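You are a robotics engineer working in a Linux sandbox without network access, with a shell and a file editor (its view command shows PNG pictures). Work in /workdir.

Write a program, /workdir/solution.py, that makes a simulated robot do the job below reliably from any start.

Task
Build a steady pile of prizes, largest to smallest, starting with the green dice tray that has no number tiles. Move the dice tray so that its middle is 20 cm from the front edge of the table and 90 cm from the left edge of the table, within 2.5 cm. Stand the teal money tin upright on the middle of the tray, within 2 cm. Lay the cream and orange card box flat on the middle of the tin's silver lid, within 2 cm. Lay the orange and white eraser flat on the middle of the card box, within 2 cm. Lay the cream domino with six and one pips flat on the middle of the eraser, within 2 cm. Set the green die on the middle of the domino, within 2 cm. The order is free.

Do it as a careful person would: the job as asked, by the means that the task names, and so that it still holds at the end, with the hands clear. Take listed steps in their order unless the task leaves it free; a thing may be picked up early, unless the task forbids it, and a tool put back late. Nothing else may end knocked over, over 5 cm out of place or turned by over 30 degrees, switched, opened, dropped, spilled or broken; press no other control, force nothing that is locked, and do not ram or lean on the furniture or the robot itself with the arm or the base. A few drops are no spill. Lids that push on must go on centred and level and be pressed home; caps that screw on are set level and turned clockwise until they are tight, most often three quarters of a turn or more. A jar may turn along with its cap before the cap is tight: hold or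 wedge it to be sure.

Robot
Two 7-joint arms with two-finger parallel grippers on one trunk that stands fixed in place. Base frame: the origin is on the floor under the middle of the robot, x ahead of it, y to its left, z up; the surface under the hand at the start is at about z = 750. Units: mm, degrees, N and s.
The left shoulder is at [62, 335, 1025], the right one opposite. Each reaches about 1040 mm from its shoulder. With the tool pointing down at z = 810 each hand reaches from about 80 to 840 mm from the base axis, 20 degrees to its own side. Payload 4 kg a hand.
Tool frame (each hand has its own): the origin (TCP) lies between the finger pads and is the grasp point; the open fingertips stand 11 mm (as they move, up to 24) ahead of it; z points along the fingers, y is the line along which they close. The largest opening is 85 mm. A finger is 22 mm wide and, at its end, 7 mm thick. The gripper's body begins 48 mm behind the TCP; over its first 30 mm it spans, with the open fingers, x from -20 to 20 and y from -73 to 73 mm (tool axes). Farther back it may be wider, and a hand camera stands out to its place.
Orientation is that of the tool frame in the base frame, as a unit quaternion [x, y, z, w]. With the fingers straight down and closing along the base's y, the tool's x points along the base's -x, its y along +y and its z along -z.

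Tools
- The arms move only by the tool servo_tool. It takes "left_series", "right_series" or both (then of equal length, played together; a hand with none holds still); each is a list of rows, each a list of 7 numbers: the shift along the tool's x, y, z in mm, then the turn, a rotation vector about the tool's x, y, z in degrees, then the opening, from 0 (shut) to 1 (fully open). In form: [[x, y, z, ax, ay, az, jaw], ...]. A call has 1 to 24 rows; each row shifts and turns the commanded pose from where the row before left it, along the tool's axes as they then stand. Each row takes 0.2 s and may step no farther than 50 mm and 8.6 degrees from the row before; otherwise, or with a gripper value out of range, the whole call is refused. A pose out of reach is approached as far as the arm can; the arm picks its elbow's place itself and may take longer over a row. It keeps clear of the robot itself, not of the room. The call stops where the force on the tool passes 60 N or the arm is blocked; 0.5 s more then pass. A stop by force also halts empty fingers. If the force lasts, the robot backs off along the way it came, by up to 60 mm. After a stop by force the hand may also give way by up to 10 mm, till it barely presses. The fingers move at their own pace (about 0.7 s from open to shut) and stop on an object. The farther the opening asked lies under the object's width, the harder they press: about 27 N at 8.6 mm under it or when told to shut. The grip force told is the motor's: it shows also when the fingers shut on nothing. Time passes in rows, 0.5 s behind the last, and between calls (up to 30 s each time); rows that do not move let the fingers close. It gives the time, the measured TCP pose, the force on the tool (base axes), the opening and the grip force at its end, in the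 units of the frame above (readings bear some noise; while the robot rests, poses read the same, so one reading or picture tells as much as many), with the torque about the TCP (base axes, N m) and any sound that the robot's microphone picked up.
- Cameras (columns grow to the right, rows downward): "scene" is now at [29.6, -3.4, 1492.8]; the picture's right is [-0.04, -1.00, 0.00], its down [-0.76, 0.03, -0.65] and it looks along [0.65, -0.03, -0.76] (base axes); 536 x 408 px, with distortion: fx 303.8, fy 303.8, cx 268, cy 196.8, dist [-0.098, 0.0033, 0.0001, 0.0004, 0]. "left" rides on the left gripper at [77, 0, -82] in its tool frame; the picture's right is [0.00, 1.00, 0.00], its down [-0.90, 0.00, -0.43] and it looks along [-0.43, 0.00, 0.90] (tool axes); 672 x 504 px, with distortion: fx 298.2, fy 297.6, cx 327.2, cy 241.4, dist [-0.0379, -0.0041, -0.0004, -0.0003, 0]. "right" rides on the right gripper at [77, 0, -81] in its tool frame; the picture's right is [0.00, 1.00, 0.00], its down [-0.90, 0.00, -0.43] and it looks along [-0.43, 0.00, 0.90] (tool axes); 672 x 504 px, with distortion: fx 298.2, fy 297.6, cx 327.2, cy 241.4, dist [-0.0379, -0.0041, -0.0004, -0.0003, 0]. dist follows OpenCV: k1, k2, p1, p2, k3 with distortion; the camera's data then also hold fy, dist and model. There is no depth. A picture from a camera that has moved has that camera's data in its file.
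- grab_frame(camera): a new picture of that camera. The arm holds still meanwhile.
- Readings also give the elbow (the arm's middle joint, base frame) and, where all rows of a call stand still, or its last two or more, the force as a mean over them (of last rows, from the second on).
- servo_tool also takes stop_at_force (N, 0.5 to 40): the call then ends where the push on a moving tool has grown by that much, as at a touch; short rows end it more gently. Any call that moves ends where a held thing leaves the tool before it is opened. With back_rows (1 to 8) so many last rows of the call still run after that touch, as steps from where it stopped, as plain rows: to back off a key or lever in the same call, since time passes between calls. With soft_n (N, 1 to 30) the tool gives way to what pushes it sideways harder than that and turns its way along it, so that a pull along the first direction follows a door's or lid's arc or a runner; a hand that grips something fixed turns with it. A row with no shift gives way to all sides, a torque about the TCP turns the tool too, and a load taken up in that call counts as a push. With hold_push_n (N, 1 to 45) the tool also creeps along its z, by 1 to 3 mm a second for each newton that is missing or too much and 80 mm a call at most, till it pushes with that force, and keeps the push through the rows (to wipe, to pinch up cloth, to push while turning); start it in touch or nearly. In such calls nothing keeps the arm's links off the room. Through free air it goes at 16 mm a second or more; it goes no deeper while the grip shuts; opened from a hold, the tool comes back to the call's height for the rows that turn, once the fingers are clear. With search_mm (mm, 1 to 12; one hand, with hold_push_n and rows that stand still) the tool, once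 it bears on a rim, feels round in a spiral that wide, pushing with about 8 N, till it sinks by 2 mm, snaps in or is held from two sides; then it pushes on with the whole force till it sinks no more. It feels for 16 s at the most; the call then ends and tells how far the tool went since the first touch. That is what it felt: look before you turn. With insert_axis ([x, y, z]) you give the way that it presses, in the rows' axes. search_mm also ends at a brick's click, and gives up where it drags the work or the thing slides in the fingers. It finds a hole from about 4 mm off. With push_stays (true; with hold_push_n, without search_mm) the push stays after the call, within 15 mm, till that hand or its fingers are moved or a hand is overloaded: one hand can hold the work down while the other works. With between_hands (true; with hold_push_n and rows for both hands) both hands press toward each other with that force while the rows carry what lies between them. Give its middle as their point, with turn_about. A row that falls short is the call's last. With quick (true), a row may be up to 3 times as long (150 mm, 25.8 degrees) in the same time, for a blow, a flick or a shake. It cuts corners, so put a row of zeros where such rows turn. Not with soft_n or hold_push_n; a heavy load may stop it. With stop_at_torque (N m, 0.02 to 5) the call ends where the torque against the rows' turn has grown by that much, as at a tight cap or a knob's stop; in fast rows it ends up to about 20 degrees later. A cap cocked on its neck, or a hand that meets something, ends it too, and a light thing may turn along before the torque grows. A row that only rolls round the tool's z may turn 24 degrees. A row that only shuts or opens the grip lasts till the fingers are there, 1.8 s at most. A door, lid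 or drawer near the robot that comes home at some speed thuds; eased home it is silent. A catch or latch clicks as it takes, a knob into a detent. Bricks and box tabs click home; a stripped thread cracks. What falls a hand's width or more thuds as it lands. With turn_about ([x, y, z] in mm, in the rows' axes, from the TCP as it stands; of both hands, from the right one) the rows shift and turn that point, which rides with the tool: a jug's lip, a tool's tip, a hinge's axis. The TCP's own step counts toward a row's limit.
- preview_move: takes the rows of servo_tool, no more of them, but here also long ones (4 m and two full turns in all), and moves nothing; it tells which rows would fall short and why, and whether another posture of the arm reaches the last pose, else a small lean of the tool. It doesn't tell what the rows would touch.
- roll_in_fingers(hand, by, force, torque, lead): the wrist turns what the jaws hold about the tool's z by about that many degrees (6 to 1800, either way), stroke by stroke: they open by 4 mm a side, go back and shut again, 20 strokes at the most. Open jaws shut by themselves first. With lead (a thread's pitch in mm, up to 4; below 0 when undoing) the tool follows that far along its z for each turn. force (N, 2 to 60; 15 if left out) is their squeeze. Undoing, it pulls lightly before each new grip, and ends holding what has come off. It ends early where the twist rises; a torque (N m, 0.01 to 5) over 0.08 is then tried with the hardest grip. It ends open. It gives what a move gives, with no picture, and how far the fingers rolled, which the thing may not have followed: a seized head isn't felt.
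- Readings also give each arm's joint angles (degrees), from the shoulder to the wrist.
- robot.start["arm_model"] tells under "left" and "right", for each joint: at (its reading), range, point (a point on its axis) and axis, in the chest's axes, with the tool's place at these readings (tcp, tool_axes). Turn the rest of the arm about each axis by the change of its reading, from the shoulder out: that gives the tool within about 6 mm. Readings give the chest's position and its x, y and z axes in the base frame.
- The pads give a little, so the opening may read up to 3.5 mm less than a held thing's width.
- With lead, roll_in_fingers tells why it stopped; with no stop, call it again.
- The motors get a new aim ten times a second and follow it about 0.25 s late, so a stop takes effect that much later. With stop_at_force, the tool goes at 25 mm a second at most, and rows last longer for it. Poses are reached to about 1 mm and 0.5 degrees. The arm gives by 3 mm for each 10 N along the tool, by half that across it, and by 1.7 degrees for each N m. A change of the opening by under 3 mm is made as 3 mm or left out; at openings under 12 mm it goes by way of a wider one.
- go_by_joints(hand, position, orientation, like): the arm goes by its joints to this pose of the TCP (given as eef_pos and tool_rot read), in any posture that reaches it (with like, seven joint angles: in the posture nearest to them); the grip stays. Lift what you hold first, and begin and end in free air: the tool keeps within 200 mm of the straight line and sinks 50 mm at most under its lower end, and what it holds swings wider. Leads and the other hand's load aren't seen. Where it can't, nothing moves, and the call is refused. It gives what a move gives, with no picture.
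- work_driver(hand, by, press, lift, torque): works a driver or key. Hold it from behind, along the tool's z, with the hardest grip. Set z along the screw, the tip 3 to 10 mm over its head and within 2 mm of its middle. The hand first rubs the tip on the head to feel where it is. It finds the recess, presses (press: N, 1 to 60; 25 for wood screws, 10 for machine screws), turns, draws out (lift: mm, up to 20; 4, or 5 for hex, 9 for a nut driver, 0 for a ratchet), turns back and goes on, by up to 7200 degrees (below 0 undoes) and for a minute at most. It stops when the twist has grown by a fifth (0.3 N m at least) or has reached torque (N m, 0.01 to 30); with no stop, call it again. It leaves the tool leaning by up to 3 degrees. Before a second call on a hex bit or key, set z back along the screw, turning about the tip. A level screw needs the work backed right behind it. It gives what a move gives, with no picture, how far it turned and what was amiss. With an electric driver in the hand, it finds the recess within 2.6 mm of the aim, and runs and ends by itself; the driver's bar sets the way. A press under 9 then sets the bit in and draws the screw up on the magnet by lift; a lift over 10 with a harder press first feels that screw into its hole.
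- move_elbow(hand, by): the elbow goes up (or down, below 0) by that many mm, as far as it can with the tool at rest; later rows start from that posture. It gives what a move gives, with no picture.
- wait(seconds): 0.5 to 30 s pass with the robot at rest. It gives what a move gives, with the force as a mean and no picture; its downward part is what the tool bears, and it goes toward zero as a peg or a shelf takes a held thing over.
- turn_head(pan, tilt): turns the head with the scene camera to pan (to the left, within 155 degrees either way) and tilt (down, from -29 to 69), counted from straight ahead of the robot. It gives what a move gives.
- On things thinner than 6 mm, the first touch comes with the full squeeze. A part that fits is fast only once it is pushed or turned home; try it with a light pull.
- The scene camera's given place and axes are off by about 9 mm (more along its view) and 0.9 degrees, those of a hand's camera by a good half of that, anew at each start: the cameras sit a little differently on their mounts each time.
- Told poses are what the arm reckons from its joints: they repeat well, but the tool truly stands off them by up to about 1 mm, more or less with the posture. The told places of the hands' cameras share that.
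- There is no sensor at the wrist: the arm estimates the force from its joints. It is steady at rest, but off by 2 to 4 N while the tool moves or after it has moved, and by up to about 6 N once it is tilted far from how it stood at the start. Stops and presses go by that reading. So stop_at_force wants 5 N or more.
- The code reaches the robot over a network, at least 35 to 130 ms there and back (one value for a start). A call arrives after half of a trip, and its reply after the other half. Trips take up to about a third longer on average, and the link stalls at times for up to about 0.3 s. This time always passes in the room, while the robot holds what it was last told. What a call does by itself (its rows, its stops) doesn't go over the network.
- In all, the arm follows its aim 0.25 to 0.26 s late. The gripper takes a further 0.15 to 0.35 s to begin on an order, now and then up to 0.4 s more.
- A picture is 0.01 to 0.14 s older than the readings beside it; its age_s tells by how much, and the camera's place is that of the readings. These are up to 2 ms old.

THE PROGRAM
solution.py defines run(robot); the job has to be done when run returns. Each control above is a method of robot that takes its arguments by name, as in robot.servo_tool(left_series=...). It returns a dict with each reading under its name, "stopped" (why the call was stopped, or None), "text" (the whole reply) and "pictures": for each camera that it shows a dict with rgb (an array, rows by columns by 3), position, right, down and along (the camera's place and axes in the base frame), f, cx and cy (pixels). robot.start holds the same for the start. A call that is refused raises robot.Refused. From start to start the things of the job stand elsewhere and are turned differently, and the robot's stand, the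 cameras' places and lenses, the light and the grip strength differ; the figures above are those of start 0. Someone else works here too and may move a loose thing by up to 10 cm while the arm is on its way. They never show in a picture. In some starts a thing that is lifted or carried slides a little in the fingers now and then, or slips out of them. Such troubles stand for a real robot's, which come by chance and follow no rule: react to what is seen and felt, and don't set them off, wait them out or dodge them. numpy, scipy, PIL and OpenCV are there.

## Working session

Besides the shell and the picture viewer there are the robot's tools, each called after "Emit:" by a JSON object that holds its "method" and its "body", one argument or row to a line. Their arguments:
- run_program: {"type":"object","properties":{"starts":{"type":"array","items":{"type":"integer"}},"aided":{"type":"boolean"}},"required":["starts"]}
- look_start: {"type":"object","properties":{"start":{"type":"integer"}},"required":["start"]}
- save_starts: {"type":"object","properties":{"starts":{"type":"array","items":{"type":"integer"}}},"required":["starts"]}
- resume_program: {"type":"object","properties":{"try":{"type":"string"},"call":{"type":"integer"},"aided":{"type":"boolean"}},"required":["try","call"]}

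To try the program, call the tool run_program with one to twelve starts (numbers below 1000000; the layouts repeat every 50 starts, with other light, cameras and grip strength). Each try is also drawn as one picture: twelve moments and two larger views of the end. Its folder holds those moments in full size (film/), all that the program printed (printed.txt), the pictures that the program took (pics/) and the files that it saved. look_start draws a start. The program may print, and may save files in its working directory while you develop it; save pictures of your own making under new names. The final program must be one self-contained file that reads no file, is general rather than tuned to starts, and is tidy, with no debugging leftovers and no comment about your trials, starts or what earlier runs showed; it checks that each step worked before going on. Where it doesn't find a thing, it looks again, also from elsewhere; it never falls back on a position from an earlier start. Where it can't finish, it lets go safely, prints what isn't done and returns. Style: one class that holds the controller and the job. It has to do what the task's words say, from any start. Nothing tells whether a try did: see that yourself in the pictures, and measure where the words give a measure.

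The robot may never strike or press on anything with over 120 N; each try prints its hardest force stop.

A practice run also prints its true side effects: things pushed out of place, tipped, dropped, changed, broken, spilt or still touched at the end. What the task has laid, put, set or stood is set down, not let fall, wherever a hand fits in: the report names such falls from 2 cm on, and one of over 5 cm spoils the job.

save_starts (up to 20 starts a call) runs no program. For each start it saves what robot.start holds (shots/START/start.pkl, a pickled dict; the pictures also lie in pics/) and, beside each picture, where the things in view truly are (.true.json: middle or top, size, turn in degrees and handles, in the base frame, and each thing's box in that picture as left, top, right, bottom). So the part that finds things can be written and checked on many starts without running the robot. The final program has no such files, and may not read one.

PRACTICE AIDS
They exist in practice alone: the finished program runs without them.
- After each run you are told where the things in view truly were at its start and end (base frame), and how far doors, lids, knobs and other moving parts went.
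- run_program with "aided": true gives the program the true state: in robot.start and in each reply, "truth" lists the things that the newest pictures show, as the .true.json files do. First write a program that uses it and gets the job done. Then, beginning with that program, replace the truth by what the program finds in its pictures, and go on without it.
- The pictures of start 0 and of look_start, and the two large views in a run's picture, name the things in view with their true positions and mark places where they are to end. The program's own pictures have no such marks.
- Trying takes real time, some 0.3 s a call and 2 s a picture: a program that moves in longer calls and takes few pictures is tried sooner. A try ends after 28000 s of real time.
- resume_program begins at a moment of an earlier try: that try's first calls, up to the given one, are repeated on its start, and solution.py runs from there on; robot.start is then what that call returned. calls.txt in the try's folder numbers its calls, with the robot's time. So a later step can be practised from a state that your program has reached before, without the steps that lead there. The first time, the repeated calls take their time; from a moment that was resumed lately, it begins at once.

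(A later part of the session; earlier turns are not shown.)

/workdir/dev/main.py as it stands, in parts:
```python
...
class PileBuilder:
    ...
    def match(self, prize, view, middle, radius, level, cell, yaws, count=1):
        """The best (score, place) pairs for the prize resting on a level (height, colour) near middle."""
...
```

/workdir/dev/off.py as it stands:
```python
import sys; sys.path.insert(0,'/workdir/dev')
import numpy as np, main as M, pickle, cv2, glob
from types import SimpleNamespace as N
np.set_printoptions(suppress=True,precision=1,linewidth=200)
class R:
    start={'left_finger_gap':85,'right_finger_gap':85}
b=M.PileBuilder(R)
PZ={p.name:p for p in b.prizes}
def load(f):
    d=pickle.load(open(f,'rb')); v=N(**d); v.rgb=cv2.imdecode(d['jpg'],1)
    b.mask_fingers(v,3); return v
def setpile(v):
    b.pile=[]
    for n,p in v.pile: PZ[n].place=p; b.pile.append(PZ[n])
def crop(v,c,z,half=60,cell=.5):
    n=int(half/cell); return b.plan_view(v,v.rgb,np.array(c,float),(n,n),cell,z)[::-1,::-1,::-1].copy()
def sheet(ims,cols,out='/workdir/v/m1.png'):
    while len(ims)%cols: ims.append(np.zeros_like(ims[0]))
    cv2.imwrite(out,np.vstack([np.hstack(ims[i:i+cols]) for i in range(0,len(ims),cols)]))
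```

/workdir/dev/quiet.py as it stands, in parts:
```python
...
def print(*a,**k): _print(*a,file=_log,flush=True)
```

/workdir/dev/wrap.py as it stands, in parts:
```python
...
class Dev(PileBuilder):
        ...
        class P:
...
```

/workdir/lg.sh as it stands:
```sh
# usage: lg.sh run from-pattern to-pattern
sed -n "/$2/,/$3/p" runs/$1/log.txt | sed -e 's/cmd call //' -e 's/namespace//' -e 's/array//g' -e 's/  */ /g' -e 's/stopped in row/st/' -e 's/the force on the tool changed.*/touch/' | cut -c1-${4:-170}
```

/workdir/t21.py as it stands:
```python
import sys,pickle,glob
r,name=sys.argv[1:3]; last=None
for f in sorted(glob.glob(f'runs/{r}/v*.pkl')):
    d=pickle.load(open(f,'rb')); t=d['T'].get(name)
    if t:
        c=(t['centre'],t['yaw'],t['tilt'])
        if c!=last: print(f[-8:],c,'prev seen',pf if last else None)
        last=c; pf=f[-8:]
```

Emit:
{"method": "run_program", "body": {
  "starts": [200,217,220,223,211,214],
  "aided": true
}}

```text
start 200: the program ran to its end; ended at 486 s after 292 calls; force stops 0; side effects: card box was dropped, not set down; card box doesn't lie flat; picture: runs/023_start200/film.png
truly, at the start (base frame, mm): dice tray middle [601.0, 150.0, 769.0], turned -90.0 degrees; table front top [565.0, -50.0, 750.0], turned -90.0 degrees; money tin middle [570.0, -272.0, 793.0], turned -90.0 degrees; dice tray top [601.0, 150.0, 756.0], turned -92.0 degrees; card box middle [719.0, -416.0, 760.0], turned -90.0 degrees; money tin lid middle [570.0, -272.0, 835.0], turned -90.0 degrees; eraser middle [866.0, -177.0, 756.0], turned -90.0 degrees; domino middle [786.0, 320.0, 754.0], turned -90.0 degrees; green die middle [967.0, -263.0, 758.0], turned 16.0 degrees; card box tongue middle [668.0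, -416.0, 769.0], turned to -7.1 degrees (shut 0.0, open 95.0); card box left tab middle [673.0, -388.0, 760.0], turned to 80.0 degrees (shut 90.0, open 95.0); dice tower middle [630.0, -710.0, 865.0], turned -90.0 degrees; paper drawer middle [628.0, -600.0, 643.0], slid to 0.0 (shut 0.0, open 300.0)
truly, at the end (base frame, mm): dice tray middle [616.0, -50.0, 769.0], turned -90.0 degrees; table front top [565.0, -50.0, 750.0], turned -90.0 degrees; money tin middle [619.0, -51.0, 799.0], turned -90.0 degrees; dice tray top [616.0, -50.0, 756.0], turned -92.0 degrees; card box middle [641.0, -131.0, 788.0], turned -90.0 degrees; money tin lid middle [619.0, -51.0, 841.0], turned -90.0 degrees; eraser middle [866.0, -177.0, 756.0], turned -90.0 degrees; domino middle [786.0, 320.0, 754.0], turned -90.0 degrees
truly, parts that move: card box tongue turns from 0 (shut) to 95 (open) degrees: -7.1 at the start, -7.1 to -6.7 on the way, -6.7 at the end; card box left tab turns from 90 (shut) to 95 (open) degrees: 80 at the start, 80 to 80 on the way, 80 at the end; paper drawer slides from 0 (shut) to 300 (open) mm: 0 at the start, 0 to 0 on the way, 0 at the end; card box flap turns from 0 (shut) to 90 (open) degrees: 38.8 at the start, 38.8 to 40.7 on the way, 40.7 at the end; folded card leaf turns from -50 (shut) to 120 (open) degrees: 0.6 at the start, 0.6 to 0.6 on the way, 0.6 at the end; dice drawer slides from 0 (shut) to 300 (open) mm: 0 at the start, 0 to 0 on the way, 0 at the end; number nine tile turns from 0 (shut) to 118 (open) degrees: -0 at the start, -0 to -0 on the way, -0 at the end
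Stopped: the card box was not found. Not piled up: card box, eraser, domino, green die.
DROP card box 75 at [ 25. -82.  38.] tilt 47; transferfail card box; miss card box v28; miss card box v29; miss card box v30; miss card box v43; miss card box v44; miss card box v45; miss card box v58; miss card box v59; miss card box v60; miss card box v73; miss card box v74; miss card box v75

start 217: the program ran to its end; ended at 863 s after 475 calls; force stops 0; side effects: domino was dropped, not set down; picture: runs/023_start217/film.png
truly, at the start (base frame, mm): dice tray middle [474.0, 218.0, 769.0], turned -90.0 degrees; table front top [515.0, 50.0, 750.0], turned -90.0 degrees; money tin middle [607.0, -188.0, 793.0], turned -90.0 degrees; dice tray top [474.0, 218.0, 756.0], turned -92.0 degrees; card box middle [907.0, -253.0, 760.0], turned -90.0 degrees; money tin lid middle [607.0, -188.0, 835.0], turned -90.0 degrees; eraser middle [842.0, -139.0, 756.0], turned -90.0 degrees; domino middle [692.0, 296.0, 754.0], turned -90.0 degrees; green die middle [909.0, -98.0, 758.0], turned -147.0 degrees; card box tongue middle [857.0, -253.0, 769.0], turned to -7.1 degrees (shut 0.0, open 95.0)
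truly, at the end (base frame, mm): dice tray middle [565.0, 50.0, 769.0], turned -90.0 degrees; table front top [515.0, 50.0, 750.0], turned -90.0 degrees; money tin middle [566.0, 51.0, 799.0], turned -89.0 degrees; dice tray top [565.0, 50.0, 756.0], turned -92.0 degrees; card box middle [568.0, 52.0, 857.0], turned -90.0 degrees; money tin lid middle [566.0, 51.0, 841.0], turned -89.0 degrees; eraser middle [567.0, 52.0, 872.0], turned -90.0 degrees; domino middle [609.0, 69.0, 768.0], turned 89.0 degrees; dice tower middle [580.0, -610.0, 865.0], turned -90.0 degrees
truly, parts that move: card box tongue turns from 0 (shut) to 95 (open) degrees: -7.1 at the start, -7.1 to -4.5 on the way, -4.5 at the end; dice cage turns from 0 (shut) to 180 (open) degrees: 0 at the start, 0 to 0 on the way, 0 at the end; paper drawer slides from 0 (shut) to 300 (open) mm: 0 at the start, 0 to 0 on the way, 0 at the end; card box flap turns from 0 (shut) to 90 (open) degrees: 38.8 at the start, 35.9 to 41.2 on the way, 41.2 at the end; number nine tile turns from 0 (shut) to 118 (open) degrees: -0 at the start, -0 to -0 on the way, -0 at the end; folded card leaf turns from -50 (shut) to 120 (open) degrees: 0.6 at the start, 0.6 to 0.6 on the way, 0.6 at the end; dice drawer slides from 0 (shut) to 300 (open) mm: 0 at the start, 0 to 0 on the way, 0 at the end; card box left tab turns from 90 (shut) to 95 (open) degrees: 80 at the start, 80 to 80 on the way, 80 at the end
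Stopped: the domino was not found. Not piled up: domino, green die.
DROP card box 120 at [125.2 -76.9  32. ] tilt 30; transferfail card box; miss card box v28; miss card box v29; off card box; via card box; DROP eraser 117 at [109.2 -64.9   6. ] tilt 0; transferfail eraser; heard:thud; DROP domino 119 at [43.2 17.1 18. ] tilt 90; transferfail domino; miss domino v61; miss domino v62; miss domino v63; miss domino v76; miss domino v77; miss domino v78; miss domino v91; miss domino v92; miss domino v93; miss domino v106; miss domino v107; miss domino v108

start 220: the program ran to its end; ended at 482 s after 298 calls; force stops 0; side effects: card box doesn't lie flat; picture: runs/023_start220/film.png
truly, at the start (base frame, mm): dice tray middle [519.0, 235.0, 769.0], turned -90.0 degrees; table front top [465.0, 50.0, 750.0], turned -90.0 degrees; money tin middle [426.0, -202.0, 793.0], turned -90.0 degrees; dice tray top [519.0, 235.0, 756.0], turned -92.0 degrees; card box middle [871.0, -270.0, 760.0], turned -90.0 degrees; money tin lid middle [426.0, -202.0, 835.0], turned -90.0 degrees; eraser middle [723.0, 21.0, 756.0], turned -90.0 degrees; domino middle [677.0, 327.0, 754.0], turned -90.0 degrees; green die middle [733.0, -91.0, 758.0], turned -176.0 degrees; folded card leaf middle [801.0, 203.0, 764.0], turned to 0.6 degrees (shut -50.0, open 120.0); pen cap middle [800.0, 174.0, 756.0], turned 77.0 degrees; folded card middle [808.0, 201.0, 750.0], turned -104.0 degrees; black sketch pen middle [809.0, 231.0, 755.0], turned 77.0 degrees; blue die middle [811.0, 77.0, 759.0], turned -83.0 degrees; dice tower middle [530.0, -610.0, 865.0], turned -90.0 degrees; blue die middle [812.0, 58.0, 759.0], turned -86.0 degrees
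truly, at the end (base frame, mm): dice tray middle [515.0, 50.0, 769.0], turned -90.0 degrees; table front top [465.0, 50.0, 750.0], turned -90.0 degrees; money tin middle [516.0, 52.0, 799.0], turned -90.0 degrees; dice tray top [515.0, 50.0, 756.0], turned -92.0 degrees; card box middle [633.0, -37.0, 784.0], turned -90.0 degrees; money tin lid middle [516.0, 52.0, 841.0], turned -90.0 degrees; eraser middle [723.0, 21.0, 756.0], turned -90.0 degrees; domino middle [677.0, 327.0, 754.0], turned -90.0 degrees; green die middle [733.0, -91.0, 758.0], turned -176.0 degrees; dice tower middle [530.0, -610.0, 865.0], turned -90.0 degrees; score pad middle [450.0, -762.0, 754.0], turned -93.0 degrees
truly, parts that move: folded card leaf turns from -50 (shut) to 120 (open) degrees: 0.6 at the start, 0.6 to 0.6 on the way, 0.6 at the end; dice cage turns from 0 (shut) to 180 (open) degrees: 0 at the start, 0 to 0 on the way, 0 at the end; card box tongue turns from 0 (shut) to 95 (open) degrees: -7.1 at the start, -7.6 to -6.7 on the way, -7.6 at the end; card box flap turns from 0 (shut) to 90 (open) degrees: 38.8 at the start, 35.3 to 39 on the way, 35.3 at the end; card box left tab turns from 90 (shut) to 95 (open) degrees: 80 at the start, 80 to 80 on the way, 80 at the end; number nine tile turns from 0 (shut) to 118 (open) degrees: -0 at the start, -0 to -0 on the way, -0 at the end; number eight tile turns from 0 (shut) to 118 (open) degrees: -0 at the start, -0 to -0 on the way, -0 at the end; number seven tile turns from 0 (shut) to 118 (open) degrees: -0 at the start, -0 to -0 on the way, -0 at the end
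Stopped: the card box was not found. Not piled up: card box, eraser, domino, green die.
DROP card box 128 at [117. -88.  34.] tilt 35; transferfail card box; miss card box v28; miss card box v29; miss card box v30; miss card box v43; miss card box v44; miss card box v45; miss card box v58; miss card box v59; miss card box v60; miss card box v73; miss card box v74; miss card box v75

start 223: the program ran to its end; ended at 512 s after 300 calls; force stops 0; side effects: card box was dropped, not set down; picture: runs/023_start223/film.png
truly, at the start (base frame, mm): dice tray middle [564.0, 297.0, 769.0], turned -90.0 degrees; table front top [465.0, 0.0, 750.0], turned -90.0 degrees; money tin middle [352.0, -301.0, 793.0], turned -90.0 degrees; dice tray top [564.0, 297.0, 756.0], turned -92.0 degrees; card box middle [594.0, -178.0, 760.0], turned -90.0 degrees; money tin lid middle [352.0, -301.0, 835.0], turned -90.0 degrees; eraser middle [741.0, 19.0, 756.0], turned -90.0 degrees; domino middle [872.0, 116.0, 754.0], turned -90.0 degrees; green die middle [730.0, -156.0, 758.0], turned 88.0 degrees; card box tongue middle [543.0, -178.0, 769.0], turned to -7.1 degrees (shut 0.0, open 95.0); card box flap middle [542.0, -178.0, 758.0], turned to 38.8 degrees (shut 0.0, open 90.0); card box left tab middle [548.0, -150.0, 760.0], turned to 80.0 degrees (shut 90.0, open 95.0); folded card leaf middle [801.0, 153.0, 764.0], turned to 0.6 degrees (shut -50.0, open 120.0); pen cap middle [800.0, 124.0, 756.0], turned 77.0 degrees; black sketch pen middle [809.0, 181.0, 755.0], turned 77.0 degrees; folded card middle [808.0, 151.0, 750.0], turned -104.0 degrees
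truly, at the end (base frame, mm): dice tray middle [517.0, 1.0, 769.0], turned -90.0 degrees; table front top [465.0, 0.0, 750.0], turned -90.0 degrees; money tin middle [515.0, 1.0, 799.0], turned -90.0 degrees; dice tray top [517.0, 1.0, 756.0], turned -92.0 degrees; card box middle [562.0, -107.0, 798.0], turned -90.0 degrees; money tin lid middle [515.0, 1.0, 841.0], turned -90.0 degrees; eraser middle [741.0, 19.0, 756.0], turned -90.0 degrees; domino middle [872.0, 116.0, 754.0], turned -90.0 degrees; dice tower middle [530.0, -660.0, 865.0], turned -90.0 degrees; white die middle [635.0, 645.0, 758.0], turned -40.0 degrees
truly, parts that move: card box tongue turns from 0 (shut) to 95 (open) degrees: -7.1 at the start, -7.4 to -6.8 on the way, -7.4 at the end; card box flap turns from 0 (shut) to 90 (open) degrees: 38.8 at the start, 38.8 to 43.1 on the way, 43.1 at the end; card box left tab turns from 90 (shut) to 95 (open) degrees: 80 at the start, 80 to 80 on the way, 80 at the end; folded card leaf turns from -50 (shut) to 120 (open) degrees: 0.6 at the start, 0.6 to 0.6 on the way, 0.6 at the end; card box right tab turns from 90 (shut) to 95 (open) degrees: 80 at the start, 80 to 80 on the way, 80 at the end; dice cage turns from 0 (shut) to 180 (open) degrees: 0 at the start, 0 to 0 on the way, 0 at the end; number nine tile turns from 0 (shut) to 118 (open) degrees: -0 at the start, -0 to -0 on the way, -0 at the end; number eight tile turns from 0 (shut) to 118 (open) degrees: -0 at the start, -0 to -0 on the way, -0 at the end
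Stopped: the card box was not found. Not piled up: card box, eraser, domino, green die.
DROP card box 119 at [  46. -108.   48.] tilt 0; transferfail card box; miss card box v28; miss card box v29; miss card box v30; miss card box v43; miss card box v44; miss card box v45; miss card box v58; miss card box v59; miss card box v60; miss card box v73; miss card box v74; miss card box v75

start 211: the program ran to its end; ended at 939 s after 510 calls; force stops 0; side effects: domino was dropped, not set down; picture: runs/023_start211/film.png
truly, at the start (base frame, mm): dice tray middle [594.0, 301.0, 769.0], turned -90.0 degrees; table front top [465.0, 0.0, 750.0], turned -90.0 degrees; money tin middle [595.0, -183.0, 793.0], turned -90.0 degrees; dice tray top [594.0, 301.0, 756.0], turned -92.0 degrees; card box middle [739.0, -421.0, 760.0], turned -90.0 degrees; money tin lid middle [595.0, -183.0, 835.0], turned -90.0 degrees; eraser middle [864.0, 121.0, 756.0], turned -90.0 degrees; domino middle [748.0, 269.0, 754.0], turned -90.0 degrees; green die middle [804.0, -344.0, 758.0], turned -9.0 degrees; card box tongue middle [688.0, -421.0, 769.0], turned to -7.1 degrees (shut 0.0, open 95.0); card box left tab middle [693.0, -393.0, 760.0], turned to 80.0 degrees (shut 90.0, open 95.0); card box flap middle [687.0, -421.0, 758.0], turned to 38.8 degrees (shut 0.0, open 90.0); dice tower middle [530.0, -660.0, 865.0], turned -90.0 degrees; folded card leaf middle [801.0, 153.0, 764.0], turned to 0.6 degrees (shut -50.0, open 120.0); pen cap middle [800.0, 124.0, 756.0], turned 77.0 degrees; black sketch pen middle [809.0, 181.0, 755.0], turned 77.0 degrees
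truly, at the end (base frame, mm): dice tray middle [515.0, 2.0, 769.0], turned -90.0 degrees; table front top [465.0, 0.0, 750.0], turned -90.0 degrees; money tin middle [513.0, 4.0, 799.0], turned -90.0 degrees; dice tray top [515.0, 2.0, 756.0], turned -92.0 degrees; card box middle [513.0, 4.0, 857.0], turned -90.0 degrees; money tin lid middle [513.0, 4.0, 841.0], turned -90.0 degrees; eraser middle [510.0, 4.0, 872.0], turned -90.0 degrees; domino middle [576.0, 74.0, 760.0], turned -98.0 degrees; dice tower middle [530.0, -660.0, 865.0], turned -90.0 degrees; white die middle [635.0, 645.0, 758.0], turned -40.0 degrees
truly, parts that move: card box tongue turns from 0 (shut) to 95 (open) degrees: -7.1 at the start, -7.1 to -3.3 on the way, -3.3 at the end; card box left tab turns from 90 (shut) to 95 (open) degrees: 80 at the start, 80 to 80 on the way, 80 at the end; card box flap turns from 0 (shut) to 90 (open) degrees: 38.8 at the start, 38.8 to 40.5 on the way, 40.5 at the end; folded card leaf turns from -50 (shut) to 120 (open) degrees: 0.6 at the start, 0.6 to 0.6 on the way, 0.6 at the end; paper drawer slides from 0 (shut) to 300 (open) mm: 0 at the start, 0 to 0 on the way, 0 at the end; dice cage turns from 0 (shut) to 180 (open) degrees: 0 at the start, 0 to 0 on the way, 0 at the end; number nine tile turns from 0 (shut) to 118 (open) degrees: -0 at the start, -0 to -0 on the way, -0 at the end; number eight tile turns from 0 (shut) to 118 (open) degrees: -0 at the start, -0 to -0 on the way, -0 at the end
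Stopped: the domino could not be set in its place. Not piled up: domino, green die.
DROP card box 60 at [ 25. -50. 106.] tilt 0; transferfail card box; via card box; pickfail eraser; heard:thud; DROP eraser 122 at [108.  33.   6.] tilt 0; transferfail eraser; pickfail eraser; heard:thud; DROP domino 103 at [60. 71. 10.] tilt 0; transferfail domino; via domino; pickfail domino; via domino; pickfail domino; via domino; pickfail domino; via domino; pickfail domino; via domino; pickfail domino; via domino; pickfail domino; via domino; pickfail domino; via domino; pickfail domino; via domino; pickfail domino; via domino; pickfail domino; via domino; pickfail domino

start 214: the program ran to its end; ended at 504 s after 299 calls; force stops 0; side effects: card box was dropped, not set down; card box doesn't lie flat; picture: runs/023_start214/film.png
truly, at the start (base frame, mm): dice tray middle [468.0, 222.0, 769.0], turned -90.0 degrees; table front top [365.0, 50.0, 750.0], turned -90.0 degrees; money tin middle [273.0, -186.0, 793.0], turned -90.0 degrees; dice tray top [468.0, 222.0, 756.0], turned -92.0 degrees; card box middle [714.0, -417.0, 760.0], turned -90.0 degrees; money tin lid middle [273.0, -186.0, 835.0], turned -90.0 degrees; eraser middle [606.0, 94.0, 756.0], turned -90.0 degrees; domino middle [752.0, 392.0, 754.0], turned -90.0 degrees; green die middle [769.0, -55.0, 758.0], turned 165.0 degrees; card box left tab middle [668.0, -389.0, 760.0], turned to 80.0 degrees (shut 90.0, open 95.0); card box tongue middle [663.0, -417.0, 769.0], turned to -7.1 degrees (shut 0.0, open 95.0); folded card leaf middle [701.0, 203.0, 764.0], turned to 0.6 degrees (shut -50.0, open 120.0); pen cap middle [700.0, 174.0, 756.0], turned 77.0 degrees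; blue die middle [711.0, 77.0, 759.0], turned -83.0 degrees; blue die middle [712.0, 58.0, 759.0], turned -86.0 degrees; dice tower middle [430.0, -610.0, 865.0], turned -90.0 degrees
truly, at the end (base frame, mm): dice tray middle [420.0, 50.0, 769.0], turned -90.0 degrees; table front top [365.0, 50.0, 750.0], turned -90.0 degrees; money tin middle [420.0, 50.0, 799.0], turned -90.0 degrees; dice tray top [420.0, 50.0, 756.0], turned -92.0 degrees; card box middle [460.0, -50.0, 790.0], turned 87.0 degrees; money tin lid middle [420.0, 50.0, 841.0], turned -90.0 degrees; eraser middle [606.0, 94.0, 756.0], turned -90.0 degrees; domino middle [752.0, 392.0, 754.0], turned -90.0 degrees; green die middle [769.0, -55.0, 758.0], turned 165.0 degrees; dice tower middle [430.0, -610.0, 865.0], turned -90.0 degrees; white die middle [535.0, 695.0, 758.0], turned -40.0 degrees; coin middle [485.0, -722.0, 751.0], turned -10.0 degrees; sand glass middle [550.0, -770.0, 812.0], turned -90.0 degrees; coin middle [460.0, -750.0, 751.0], turned -90.0 degrees; white die middle [500.0, 750.0, 758.0], turned -78.0 degrees; score pad middle [350.0, -762.0, 754.0], turned -93.0 degrees
truly, parts that move: card box left tab turns from 90 (shut) to 95 (open) degrees: 80 at the start, 80 to 80 on the way, 80 at the end; card box tongue turns from 0 (shut) to 95 (open) degrees: -7.1 at the start, -11.1 to -6.6 on the way, -11.1 at the end; folded card leaf turns from -50 (shut) to 120 (open) degrees: 0.6 at the start, 0.6 to 0.6 on the way, 0.6 at the end; dice cage turns from 0 (shut) to 180 (open) degrees: 0 at the start, 0 to 0 on the way, 0 at the end; card box flap turns from 0 (shut) to 90 (open) degrees: 38.8 at the start, 38 to 39 on the way, 38 at the end; number nine tile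 turns from 0 (shut) to 118 (open) degrees: -0 at the start, -0 to -0 on the way, -0 at the end; number eight tile turns from 0 (shut) to 118 (open) degrees: -0 at the start, -0 to -0 on the way, -0 at the end; number seven tile turns from 0 (shut) to 118 (open) degrees: -0 at the start, -0 to -0 on the way, -0 at the end
Stopped: the card box was not found. Not piled up: card box, eraser, domino, green die.
DROP card box 79 at [  40. -101.   40.] tilt 122; transferfail card box; miss card box v28; miss card box v29; miss card box v30; miss card box v43; miss card box v44; miss card box v45; miss card box v58; miss card box v59; miss card box v60; miss card box v73; miss card box v74; miss card box v75
```

```bash
cd /workdir; cat > t26.py <<'E'
import re,glob,numpy as np
for r in sorted(glob.glob('runs/01[0-6]*')+glob.glob('runs/02[12]*')):
    try: Ls=open(r+'/log.txt').read().split('\n')
    except: continue
    goal=None
    for i,l in enumerate(Ls):
        m=re.match(r'goal \[(.*?)\]',l)
        if m: goal=np.array(m[1].split(),float)
        m=re.match(r'pick (.*) True',l)
        if m:
            name=m[1]; P=lambda l:(np.array(re.search(r'\[(.*?)\]',l)[1].split(),float),float(re.search(r' t ([\d.]+)',l)[1]))
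            p0,t0=P([x for x in Ls[:i] if x.startswith('  cmd')][-1])
        if 'held thing left' in l:
            p,t=P(l); print(r[5:],name,'t %.1f'%(t-t0),'moved',np.round(p-p0),'dist %.0f'%np.linalg.norm(p-p0),'to goal',np.round(p[:2]-goal[:2]),re.search(r'call \w+ (\d+)',l)[1],re.search(r'row \d+',l)[0])
E
python3 t26.py; sh lg.sh 023_start211 'DROP domino' 'pick domino False' 170
```

```text
010_start16 card box t 3.2 moved [-106.   90.   18.] dist 140 to goal [ 248. -217.] 15 row 8
015_start108 eraser t 3.8 moved [-141.   49.   68.] dist 164 to goal [106. -38.] 18 row 10
016_start151 eraser t 3.8 moved [-69.  26.  62.] dist 96 to goal [315. 149.] 18 row 6
016_start164 eraser t 3.4 moved [-96. -24.  84.] dist 130 to goal [92. 20.] 15 row 8
016_start165 card box t 3.4 moved [-25.  25.  64.] dist 73 to goal [ 160. -159.] 16 row 4
016_start169 domino t 5.6 moved [-247.   41.   20.] dist 252 to goal [107. 223.] 17 row 17
022_start301 card box t 4.4 moved [-49. 214.  19.] dist 220 to goal [  53. -214.] 14 row 12
022_start301 card box t 2.5 moved [-11.  40.  18.] dist 45 to goal [  56. -236.] 19 row 5
022_start308 domino t 3.2 moved [-34. -27.  46.] dist 64 to goal [215. 171.] 21 row 5
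022_start310 domino t 3.6 moved [-111. -151.   49.] dist 194 to goal [120. 166.] 13 row 11
DROP domino 103 {'name': 'domino', 'centre': [576.0, 74.0, 760.0], 'size': [48.0, 24.0, 8.0], 'yaw': -98.0, 'tilt': 0, 'foot_top_z': [756.0, 764.0]}
 left 1 [573.8 75.7 919.4] F [-1.7, -0.1, -1.1] gap 72.2 0.1 q [ 33 38 10 76 -5 62 -23] t 532.0 
 left 7 [573.6 76.2 980. ] F [-1.2, 0.1, -3.8] gap 72.2 0.1 q [ 33 36 11 70 -4 71 -24] t 534.0 
transfer domino False
 left 1 [572. 76.2 999.9] F [-0.9, 0.5, -1.5] gap 72.2 0.1 q [ 33 35 11 67 -4 74 -24] t 534.9 
 left 1 [572.1 76.2 999.9] F [-0.9, 0.5, -1.4] gap 84.7 0.0 q [ 33 35 11 67 -4 74 -24] t 536.1 
 left 0 [ 514.7 75.8 1000.7] F [-0.8, 0.8, -2.2] gap 84.7 0.0 q [ 20 24 -22 88 21 59 -48] t 538.4 
 left 2 [522.2 75.8 963.9] F [-0.5, 1.1, -0.9] gap 84.7 0.0 q [ 20 27 -20 92 23 52 -49] t 539.4 
spot domino v 63 [574.7 73.7 756. 352. ] [(0.57, 750), (0.79, 756), (0.31, 846), (0.25, 866), (0.23, 878)] err [-1.3 -0.3 0. ] ([576.0, 74.0, 760.0], 0)
spot dice tray v 63 [514.7 1.7 750. 0. ] [(0.77, 750)] err [-0.3 -0.3 0. ] ([515.0, 2.0, 769.0], 0)
grasp domino left (0, 0, 90, 24) yaw 270 tilt 5 gap 32 cost 102 risk 0 [574.7 73.7 756. 352. ] [635. 222.5 750. 360. ]
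 left 2 [513.9 75.5 999.9] F [-0.4, -0.2, -1.8] gap 84.7 0.0 q [ 20 24 -21 89 21 58 -48] t 546.5 
 left 0 [576.5 87. 999.6] F [-1.2, 1.6, -0.1] gap 84.7 0.2 q [ 17 38 -11 62 2 79 72] t 553.3 
 left 6 [574.7 74.7 840.5] F [0.3, 1.2, -0.6] gap 84.7 0.1 q [ 18 46 -11 77 4 56 71] t 555.1 
spot domino v 64 [575.7 74.7 756. 353. ] [(0.71, 756)] err [-0.3 0.7 1. ] ([576.0, 74.0, 760.0], 0)
 left 1 [574.4 74.9 841.6] F [0.6, 0.9, -0.7] gap 32.6 0.1 q [ 18 46 -11 77 4 56 71] t 558.5 
 left 9 8 [576.3 75.8 806.3] F [-2.2, 0.5, 0.0] gap 32.9 0.1 q [ 18 49 -10 78 4 52 70] t 561.1 st 9 (left hand): touch
spot domino v 65 [575.7 74.7 756. 353. ] [(0.65, 756)] err [-0.3 0.7 1. ] ([576.0, 74.0, 760.0], 0)
 left 1 [576.1 75.7 806.3] F [-2.2, 0.3, 0.2] gap 32.9 0.4 q [ 18 49 -10 78 4 52 70] t 563.8 
 left 7 [575.7 75.6 866.2] F [-1.2, 0.7, -4.5] gap 32.6 0.1 q [ 17 45 -11 75 3 60 70] t 565.8 
pick domino False
```

```bash
cd /workdir && sed -n '/DROP domino/,$p' runs/023_start211/log.txt | grep '^grasp\|touch\|^pick\|None' | sed -e 's/  */ /g' -e 's/stopped in row/st/' -e 's/the force on the tool changed.*/touch/' | cut -c1-170 | head -50; python3 t21.py 023_start211 'domino' | tail -3;  python3 t21.py 023_start211 'money tin'
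```

```text
grasp domino left (0, 0, 90, 24) yaw 270 tilt 5 gap 32 cost 102 risk 0 [574.7 73.7 756. 352. ] [635. 222.5 750. 360. ]
pick domino False
grasp domino left (0, 0, 0, 48) yaw 0 tilt -15 gap 56 cost 113 risk 0 [575.2 73.7 756. 353. ] [635. 222.5 750. 360. ]
spot domino v 68 None [(0.21, 756)] err None ([576.0, 74.0, 760.0], 0)
pick domino False
grasp domino left (0, 0, 90, 24) yaw 90 tilt -5 gap 32 cost 110 risk 0 [574.7 73.7 756. 352. ] [635. 222.5 750. 360. ]
pick domino False
grasp domino left (0, 0, 90, 24) yaw 270 tilt 15 gap 32 cost 117 risk 0 [575.2 73.7 756. 353. ] [635. 222.5 750. 360. ]
pick domino False
grasp domino left (0, 0, 90, 24) yaw 90 tilt -15 gap 32 cost 127 risk 0 [575.2 73.7 756. 353. ] [635. 222.5 750. 360. ]
pick domino False
grasp domino left (0, 0, 90, 24) yaw 270 tilt 25 gap 32 cost 124 risk 0 [574.7 73.7 756. 352. ] [635. 222.5 750. 360. ]
pick domino False
grasp domino left (0, 0, 90, 24) yaw 90 tilt -25 gap 32 cost 137 risk 0 [574.7 73.2 756. 352. ] [635. 222.5 750. 360. ]
spot domino v 83 None [(0.34, 756)] err None ([576.0, 74.0, 760.0], 0)
pick domino False
grasp domino left (0, 0, 90, 24) yaw 270 tilt 35 gap 32 cost 156 risk 14 [575.2 73.7 756. 353. ] [635. 222.5 750. 360. ]
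pick domino False
grasp domino left (0, 8, 90, 24) yaw 90 tilt 5 gap 32 cost 163 risk 24 [575.2 73.7 756. 353. ] [635. 222.5 750. 360. ]
pick domino False
grasp domino left (0, 8, 90, 24) yaw 270 tilt -5 gap 32 cost 184 risk 46 [575.2 73.7 756. 353. ] [635. 222.5 750. 360. ]
pick domino False
grasp domino left (0, 0, 0, 48) yaw 0 tilt -15 gap 56 cost 211 risk 0 [575.2 73.2 756. 353. ] [635. 222.5 750. 360. ]
spot domino v 95 None [(0.22, 756)] err None ([576.0, 74.0, 760.0], 0)
pick domino False
v001.pkl ([748.0, 269.0, 754.0], -90.0, 0) prev seen None
v062.pkl ([576.0, 74.0, 760.0], -98.0, 0) prev seen v061.pkl
v001.pkl ([595.0, -183.0, 793.0], -90.0, 0) prev seen None
v022.pkl ([513.0, 4.0, 799.0], -90.0, 0) prev seen v021.pkl
```

```bash
cd /workdir && sed -n '/DROP domino/,$p' runs/023_start211/log.txt | grep -A1 'call left [0-9]* 8 ' | sed -e 's/  */ /g' -e 's/stopped in row/st/' -e 's/the force on the tool changed.*/touch/' | cut -c1-170 | head -40; cat > t23.py <<'E'
import sys; sys.path.insert(0,'dev')
from off import *
ims=[cv2.cvtColor(load(f'runs/023_start211/v{n:03d}.pkl').rgb,cv2.COLOR_RGB2BGR) for n in (65,68,72,75)]
sheet(ims,2)
E
python3 t23.py
```

```text
 cmd call left 9 8 [576.3 75.8 806.3] F [-2.2, 0.5, 0.0] gap 32.9 0.1 q [ 18 49 -10 78 4 52 70] t 561.1 st 9 (left hand): touch
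spot domino v 65 [575.7 74.7 756. 353. ] [(0.65, 756)] err [-0.3 0.7 1. ] ([576.0, 74.0, 760.0], 0)
--
 cmd call left 20 8 [577.4 73. 800. ] F [-0.3, 0.9, -1.1] gap 55.5 0.0 q [ 24 61 -1 53 -3 80 -15] t 596.9 
spot domino v 68 None [(0.21, 756)] err None ([576.0, 74.0, 760.0], 0)
--
 cmd call left 9 8 [576.1 73.6 806.5] F [-2.3, 1.4, -0.4] gap 31.4 0.0 q [ 17 50 -12 78 6 52 -112] t 627.9 st 9 (left hand): touch
spot domino v 71 [576.2 72.2 756. 353. ] [(0.56, 756)] err [ 0.2 -1.8 1. ] ([576.0, 74.0, 760.0], 0)
--
 cmd call left 15 8 [576.4 78.1 806.9] F [-1.4, 1.8, -0.2] gap 31.8 0.0 q [ 6 50 -22 82 3 47 75] t 664.2 st 15 (left hand): touch
spot domino v 74 [575.7 74.7 756. 352. ] [(0.68, 756)] err [-0.3 0.7 0. ] ([576.0, 74.0, 760.0], 0)
--
 cmd call left 15 8 [577.1 75.9 807. ] F [0.2, 2.0, 0.8] gap 31.8 0.1 q [ 7 50 -21 81 2 48 -104] t 700.1 st 15 (left hand): touch
spot domino v 77 [576.2 72.2 756. 353. ] [(0.49, 756)] err [ 0.2 -1.8 1. ] ([576.0, 74.0, 760.0], 0)
--
 cmd call left 9 8 [575.8 79.2 806.9] F [-1.3, 2.3, 0.5] gap 31.8 0.2 q [ -5 54 -33 83 3 44 81] t 735.4 st 9 (left hand): touch
spot domino v 80 [575.7 74.7 756. 352. ] [(0.69, 756)] err [-0.3 0.7 0. ] ([576.0, 74.0, 760.0], 0)
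--
 cmd call left 9 8 [576.3 75.5 807. ] F [-1.5, 1.8, -0.9] gap 31.4 0.0 q [ 0 52 -23 83 -10 45 -90] t 770.3 st 9 (left hand): touch
spot domino v 83 None [(0.34, 756)] err None ([576.0, 74.0, 760.0], 0)
--
 cmd call left 9 8 [577. 81.2 806.4] F [-2.0, 2.8, -0.6] gap 32.6 0.1 q [-15 60 -43 85 2 42 86] t 807.8 st 9 (left hand): touch
spot domino v 86 [575.7 74.2 756. 353. ] [(0.67, 756)] err [-0.3 0.2 1. ] ([576.0, 74.0, 760.0], 0)
--
 cmd call left 9 8 [576.9 79.2 806. ] F [0.1, -0.1, -0.7] gap 32.6 0.3 q [ 22 51 -11 74 16 58 -120] t 845.0 st 9 (left hand): touch
spot domino v 89 [575.7 72.2 756. 352. ] [(0.61, 756)] err [-0.3 -1.8 0. ] ([576.0, 74.0, 760.0], 0)
--
 cmd call left 9 8 [577.1 80.4 806.1] F [-0.5, 0.9, -0.2] gap 32.6 0.0 q [25 51 -6 74 12 57 62] t 881.0 st 9 (left hand): touch
spot domino v 92 [575.7 74.7 756. 353. ] [(0.6, 756)] err [-0.3 0.7 1. ] ([576.0, 74.0, 760.0], 0)
--
 cmd call left 20 8 [577.3 72.5 800. ] F [-1.7, 2.9, -0.7] gap 55.9 0.1 q [ 24 61 -1 53 -3 80 -14] t 916.1 
spot domino v 95 None [(0.22, 756)] err None ([576.0, 74.0, 760.0], 0)
```

View /workdir/v/m1.png

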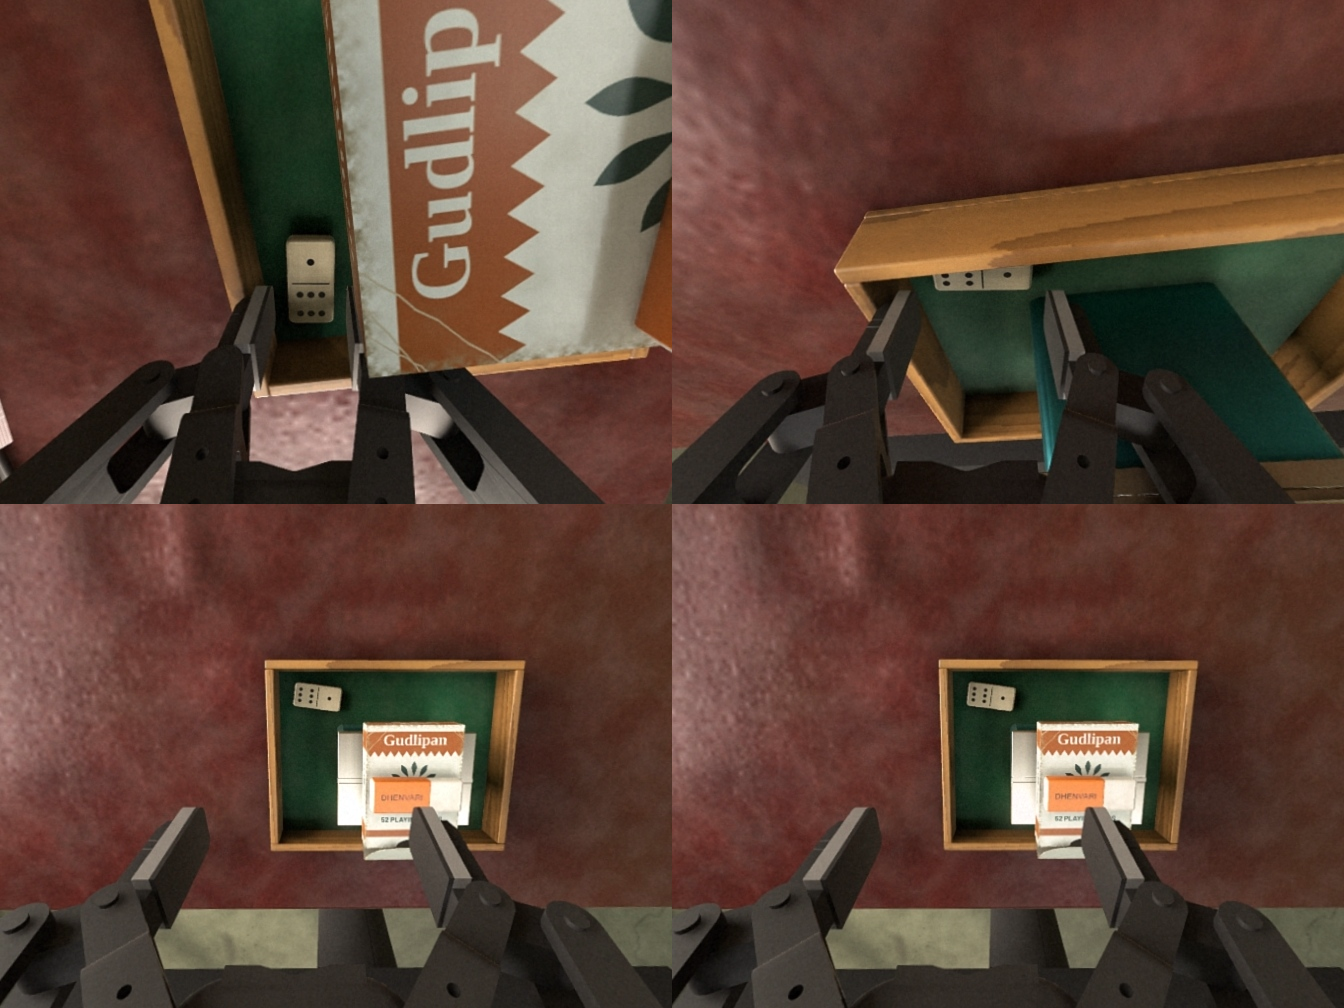

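```bash
cd /workdir && cat > t23.py <<'E'
import sys; sys.path.insert(0,'dev')
from off import *
ims=[]
for r,n,name in (('023_start200',28,'card box'),('023_start217',28,'card box'),('023_start220',28,'card box'),('023_start223',28,'card box'),('023_start214',28,'card box'),('023_start217',61,'domino'),('020_start217',33,'eraser'),('020_start217',39,'eraser')):
    v=load(f'runs/{r}/v{n:03d}.pkl'); t=v.T[name]; print(r,t,v.origin)
    ims.append(crop(v,t['centre'][:2],775,120,.7))
sheet(ims,4)
E
python3 t23.py
```

```text
023_start200 {'name': 'card box', 'centre': [641.0, -131.0, 788.0], 'size': [68.0, 92.0, 20.0], 'yaw': -90.0, 'tilt': 47, 'foot_top_z': [756.0, 819.0]} [ 641.7 -128.1 1073.1]
023_start217 {'name': 'card box', 'centre': [699.0, -25.0, 779.0], 'size': [68.0, 92.0, 20.0], 'yaw': -90.0, 'tilt': 27, 'foot_top_z': [750.0, 809.0]} [ 656.4  -31.9 1072.8]
023_start220 {'name': 'card box', 'centre': [633.0, -37.0, 784.0], 'size': [68.0, 92.0, 20.0], 'yaw': -90.0, 'tilt': 35, 'foot_top_z': [750.0, 819.0]} [ 612.   -38.3 1075.1]
023_start223 {'name': 'card box', 'centre': [562.0, -107.0, 798.0], 'size': [68.0, 92.0, 20.0], 'yaw': -90.0, 'tilt': 0, 'foot_top_z': [788.0, 808.0]} [ 559.5 -110.2 1078.4]
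023_start214 {'name': 'card box', 'centre': [460.0, -50.0, 790.0], 'size': [68.0, 92.0, 20.0], 'yaw': 87.0, 'tilt': 122, 'foot_top_z': [756.0, 824.0]} [ 460.   -19.9 1075.6]
023_start217 {'name': 'domino', 'centre': [609.0, 69.0, 768.0], 'size': [48.0, 24.0, 8.0], 'yaw': 89.0, 'tilt': 90, 'foot_top_z': [756.0, 780.0]} [ 618.5  158.2 1074.2]
020_start217 {'name': 'eraser', 'centre': [634.0, -8.0, 767.0], 'size': [62.0, 22.0, 12.0], 'yaw': -89.0, 'tilt': 90, 'foot_top_z': [756.0, 778.0]} [ 658.6  -11.4 1065.4]
020_start217 {'name': 'eraser', 'centre': [711.0, -166.0, 761.0], 'size': [62.0, 22.0, 12.0], 'yaw': -92.0, 'tilt': 90, 'foot_top_z': [750.0, 772.0]} [ 707.6 -170.1 1058. ]
```

View /workdir/v/m1.png

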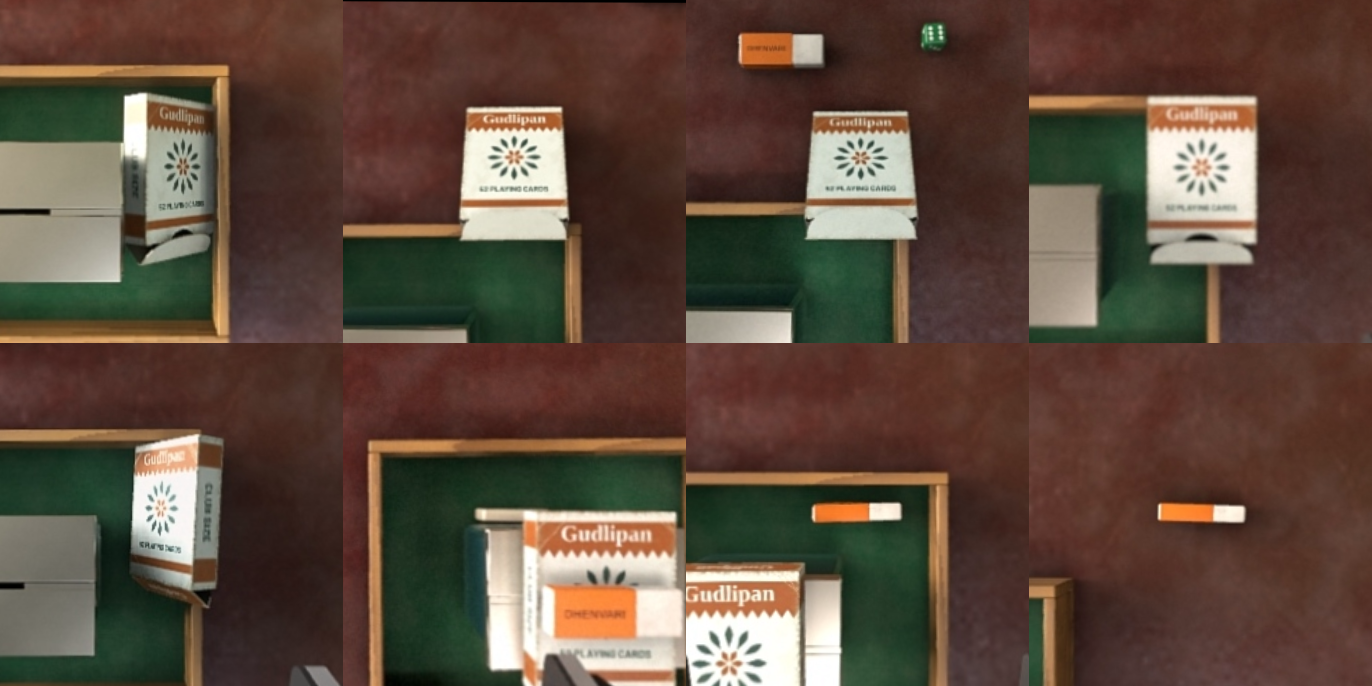

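```bash
cd /workdir && timeout 500 python3 - <<'E'
import re,glob,numpy as np,collections
D=collections.defaultdict(list)
for r in sorted(glob.glob('runs/01[4-7]*')+glob.glob('runs/02*')):
    Ls=open(r+'/log.txt').read().split('\n'); z=0
    for l in Ls:
        m=re.match(r'  cmd call \w+ \d+ \d* \[(.*?)\]',l)
        if m: z=float(m[1].split()[2])
        m=re.match(r'spot (.*) v (\d+) (\[.*?\]|None) (\[.*\]) err .*\(\[(.*?)\], (\d+)\)',l)
        if m and m[1] in('eraser','card box','domino'):
            sc=dict((b,a) for a,b in eval(m[4])); c=eval(m[5]); h={'eraser':6,'card box':10,'domino':4}[m[1]]
            tilt=int(m[6]); lv=min(sc,key=lambda k:abs(k+h-c[2]))
            D[m[1],'upset' if 5<tilt<175 or abs(lv+h-c[2])>3 else 'pile' if lv>760 else 'felt' if lv>750 else 'table','far' if z>900 else 'near'].append(sc[lv])
for k,a in sorted(D.items()): print(k,len(a),np.percentile(a,[0,5,50,95,100]).round(2))
E
```

```text
('card box', 'pile', 'far') 120 [0.48 0.66 0.69 0.7  0.72]
('card box', 'pile', 'near') 10 [0.6  0.62 0.66 0.68 0.68]
('card box', 'table', 'far') 58 [0.8  0.82 0.84 0.85 0.86]
('card box', 'table', 'near') 171 [0.71 0.74 0.78 0.83 0.85]
('card box', 'upset', 'far') 54 [0.27 0.3  0.43 0.46 0.49]
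('card box', 'upset', 'near') 3 [0.53 0.53 0.56 0.59 0.59]
('domino', 'felt', 'far') 21 [0.69 0.73 0.79 0.79 0.8 ]
('domino', 'felt', 'near') 30 [0.21 0.27 0.62 0.79 0.81]
('domino', 'pile', 'far') 52 [0.66 0.69 0.75 0.78 0.8 ]
('domino', 'table', 'far') 58 [0.82 0.85 0.9  0.92 0.92]
('domino', 'table', 'near') 170 [0.75 0.8  0.88 0.92 0.93]
('domino', 'upset', 'far') 43 [0.07 0.18 0.44 0.69 0.71]
('domino', 'upset', 'near') 8 [0.47 0.49 0.56 0.57 0.57]
('eraser', 'felt', 'far') 22 [0.85 0.86 0.87 0.88 0.89]
('eraser', 'felt', 'near') 42 [0.55 0.56 0.79 0.88 0.91]
('eraser', 'pile', 'far') 66 [0.9  0.92 0.94 0.95 0.95]
('eraser', 'table', 'far') 87 [0.43 0.87 0.93 0.94 0.95]
('eraser', 'table', 'near') 215 [0.61 0.71 0.89 0.95 0.96]
('eraser', 'upset', 'far') 36 [0.43 0.43 0.54 0.66 0.66]
('eraser', 'upset', 'near') 3 [0.6  0.6  0.62 0.64 0.64]
```

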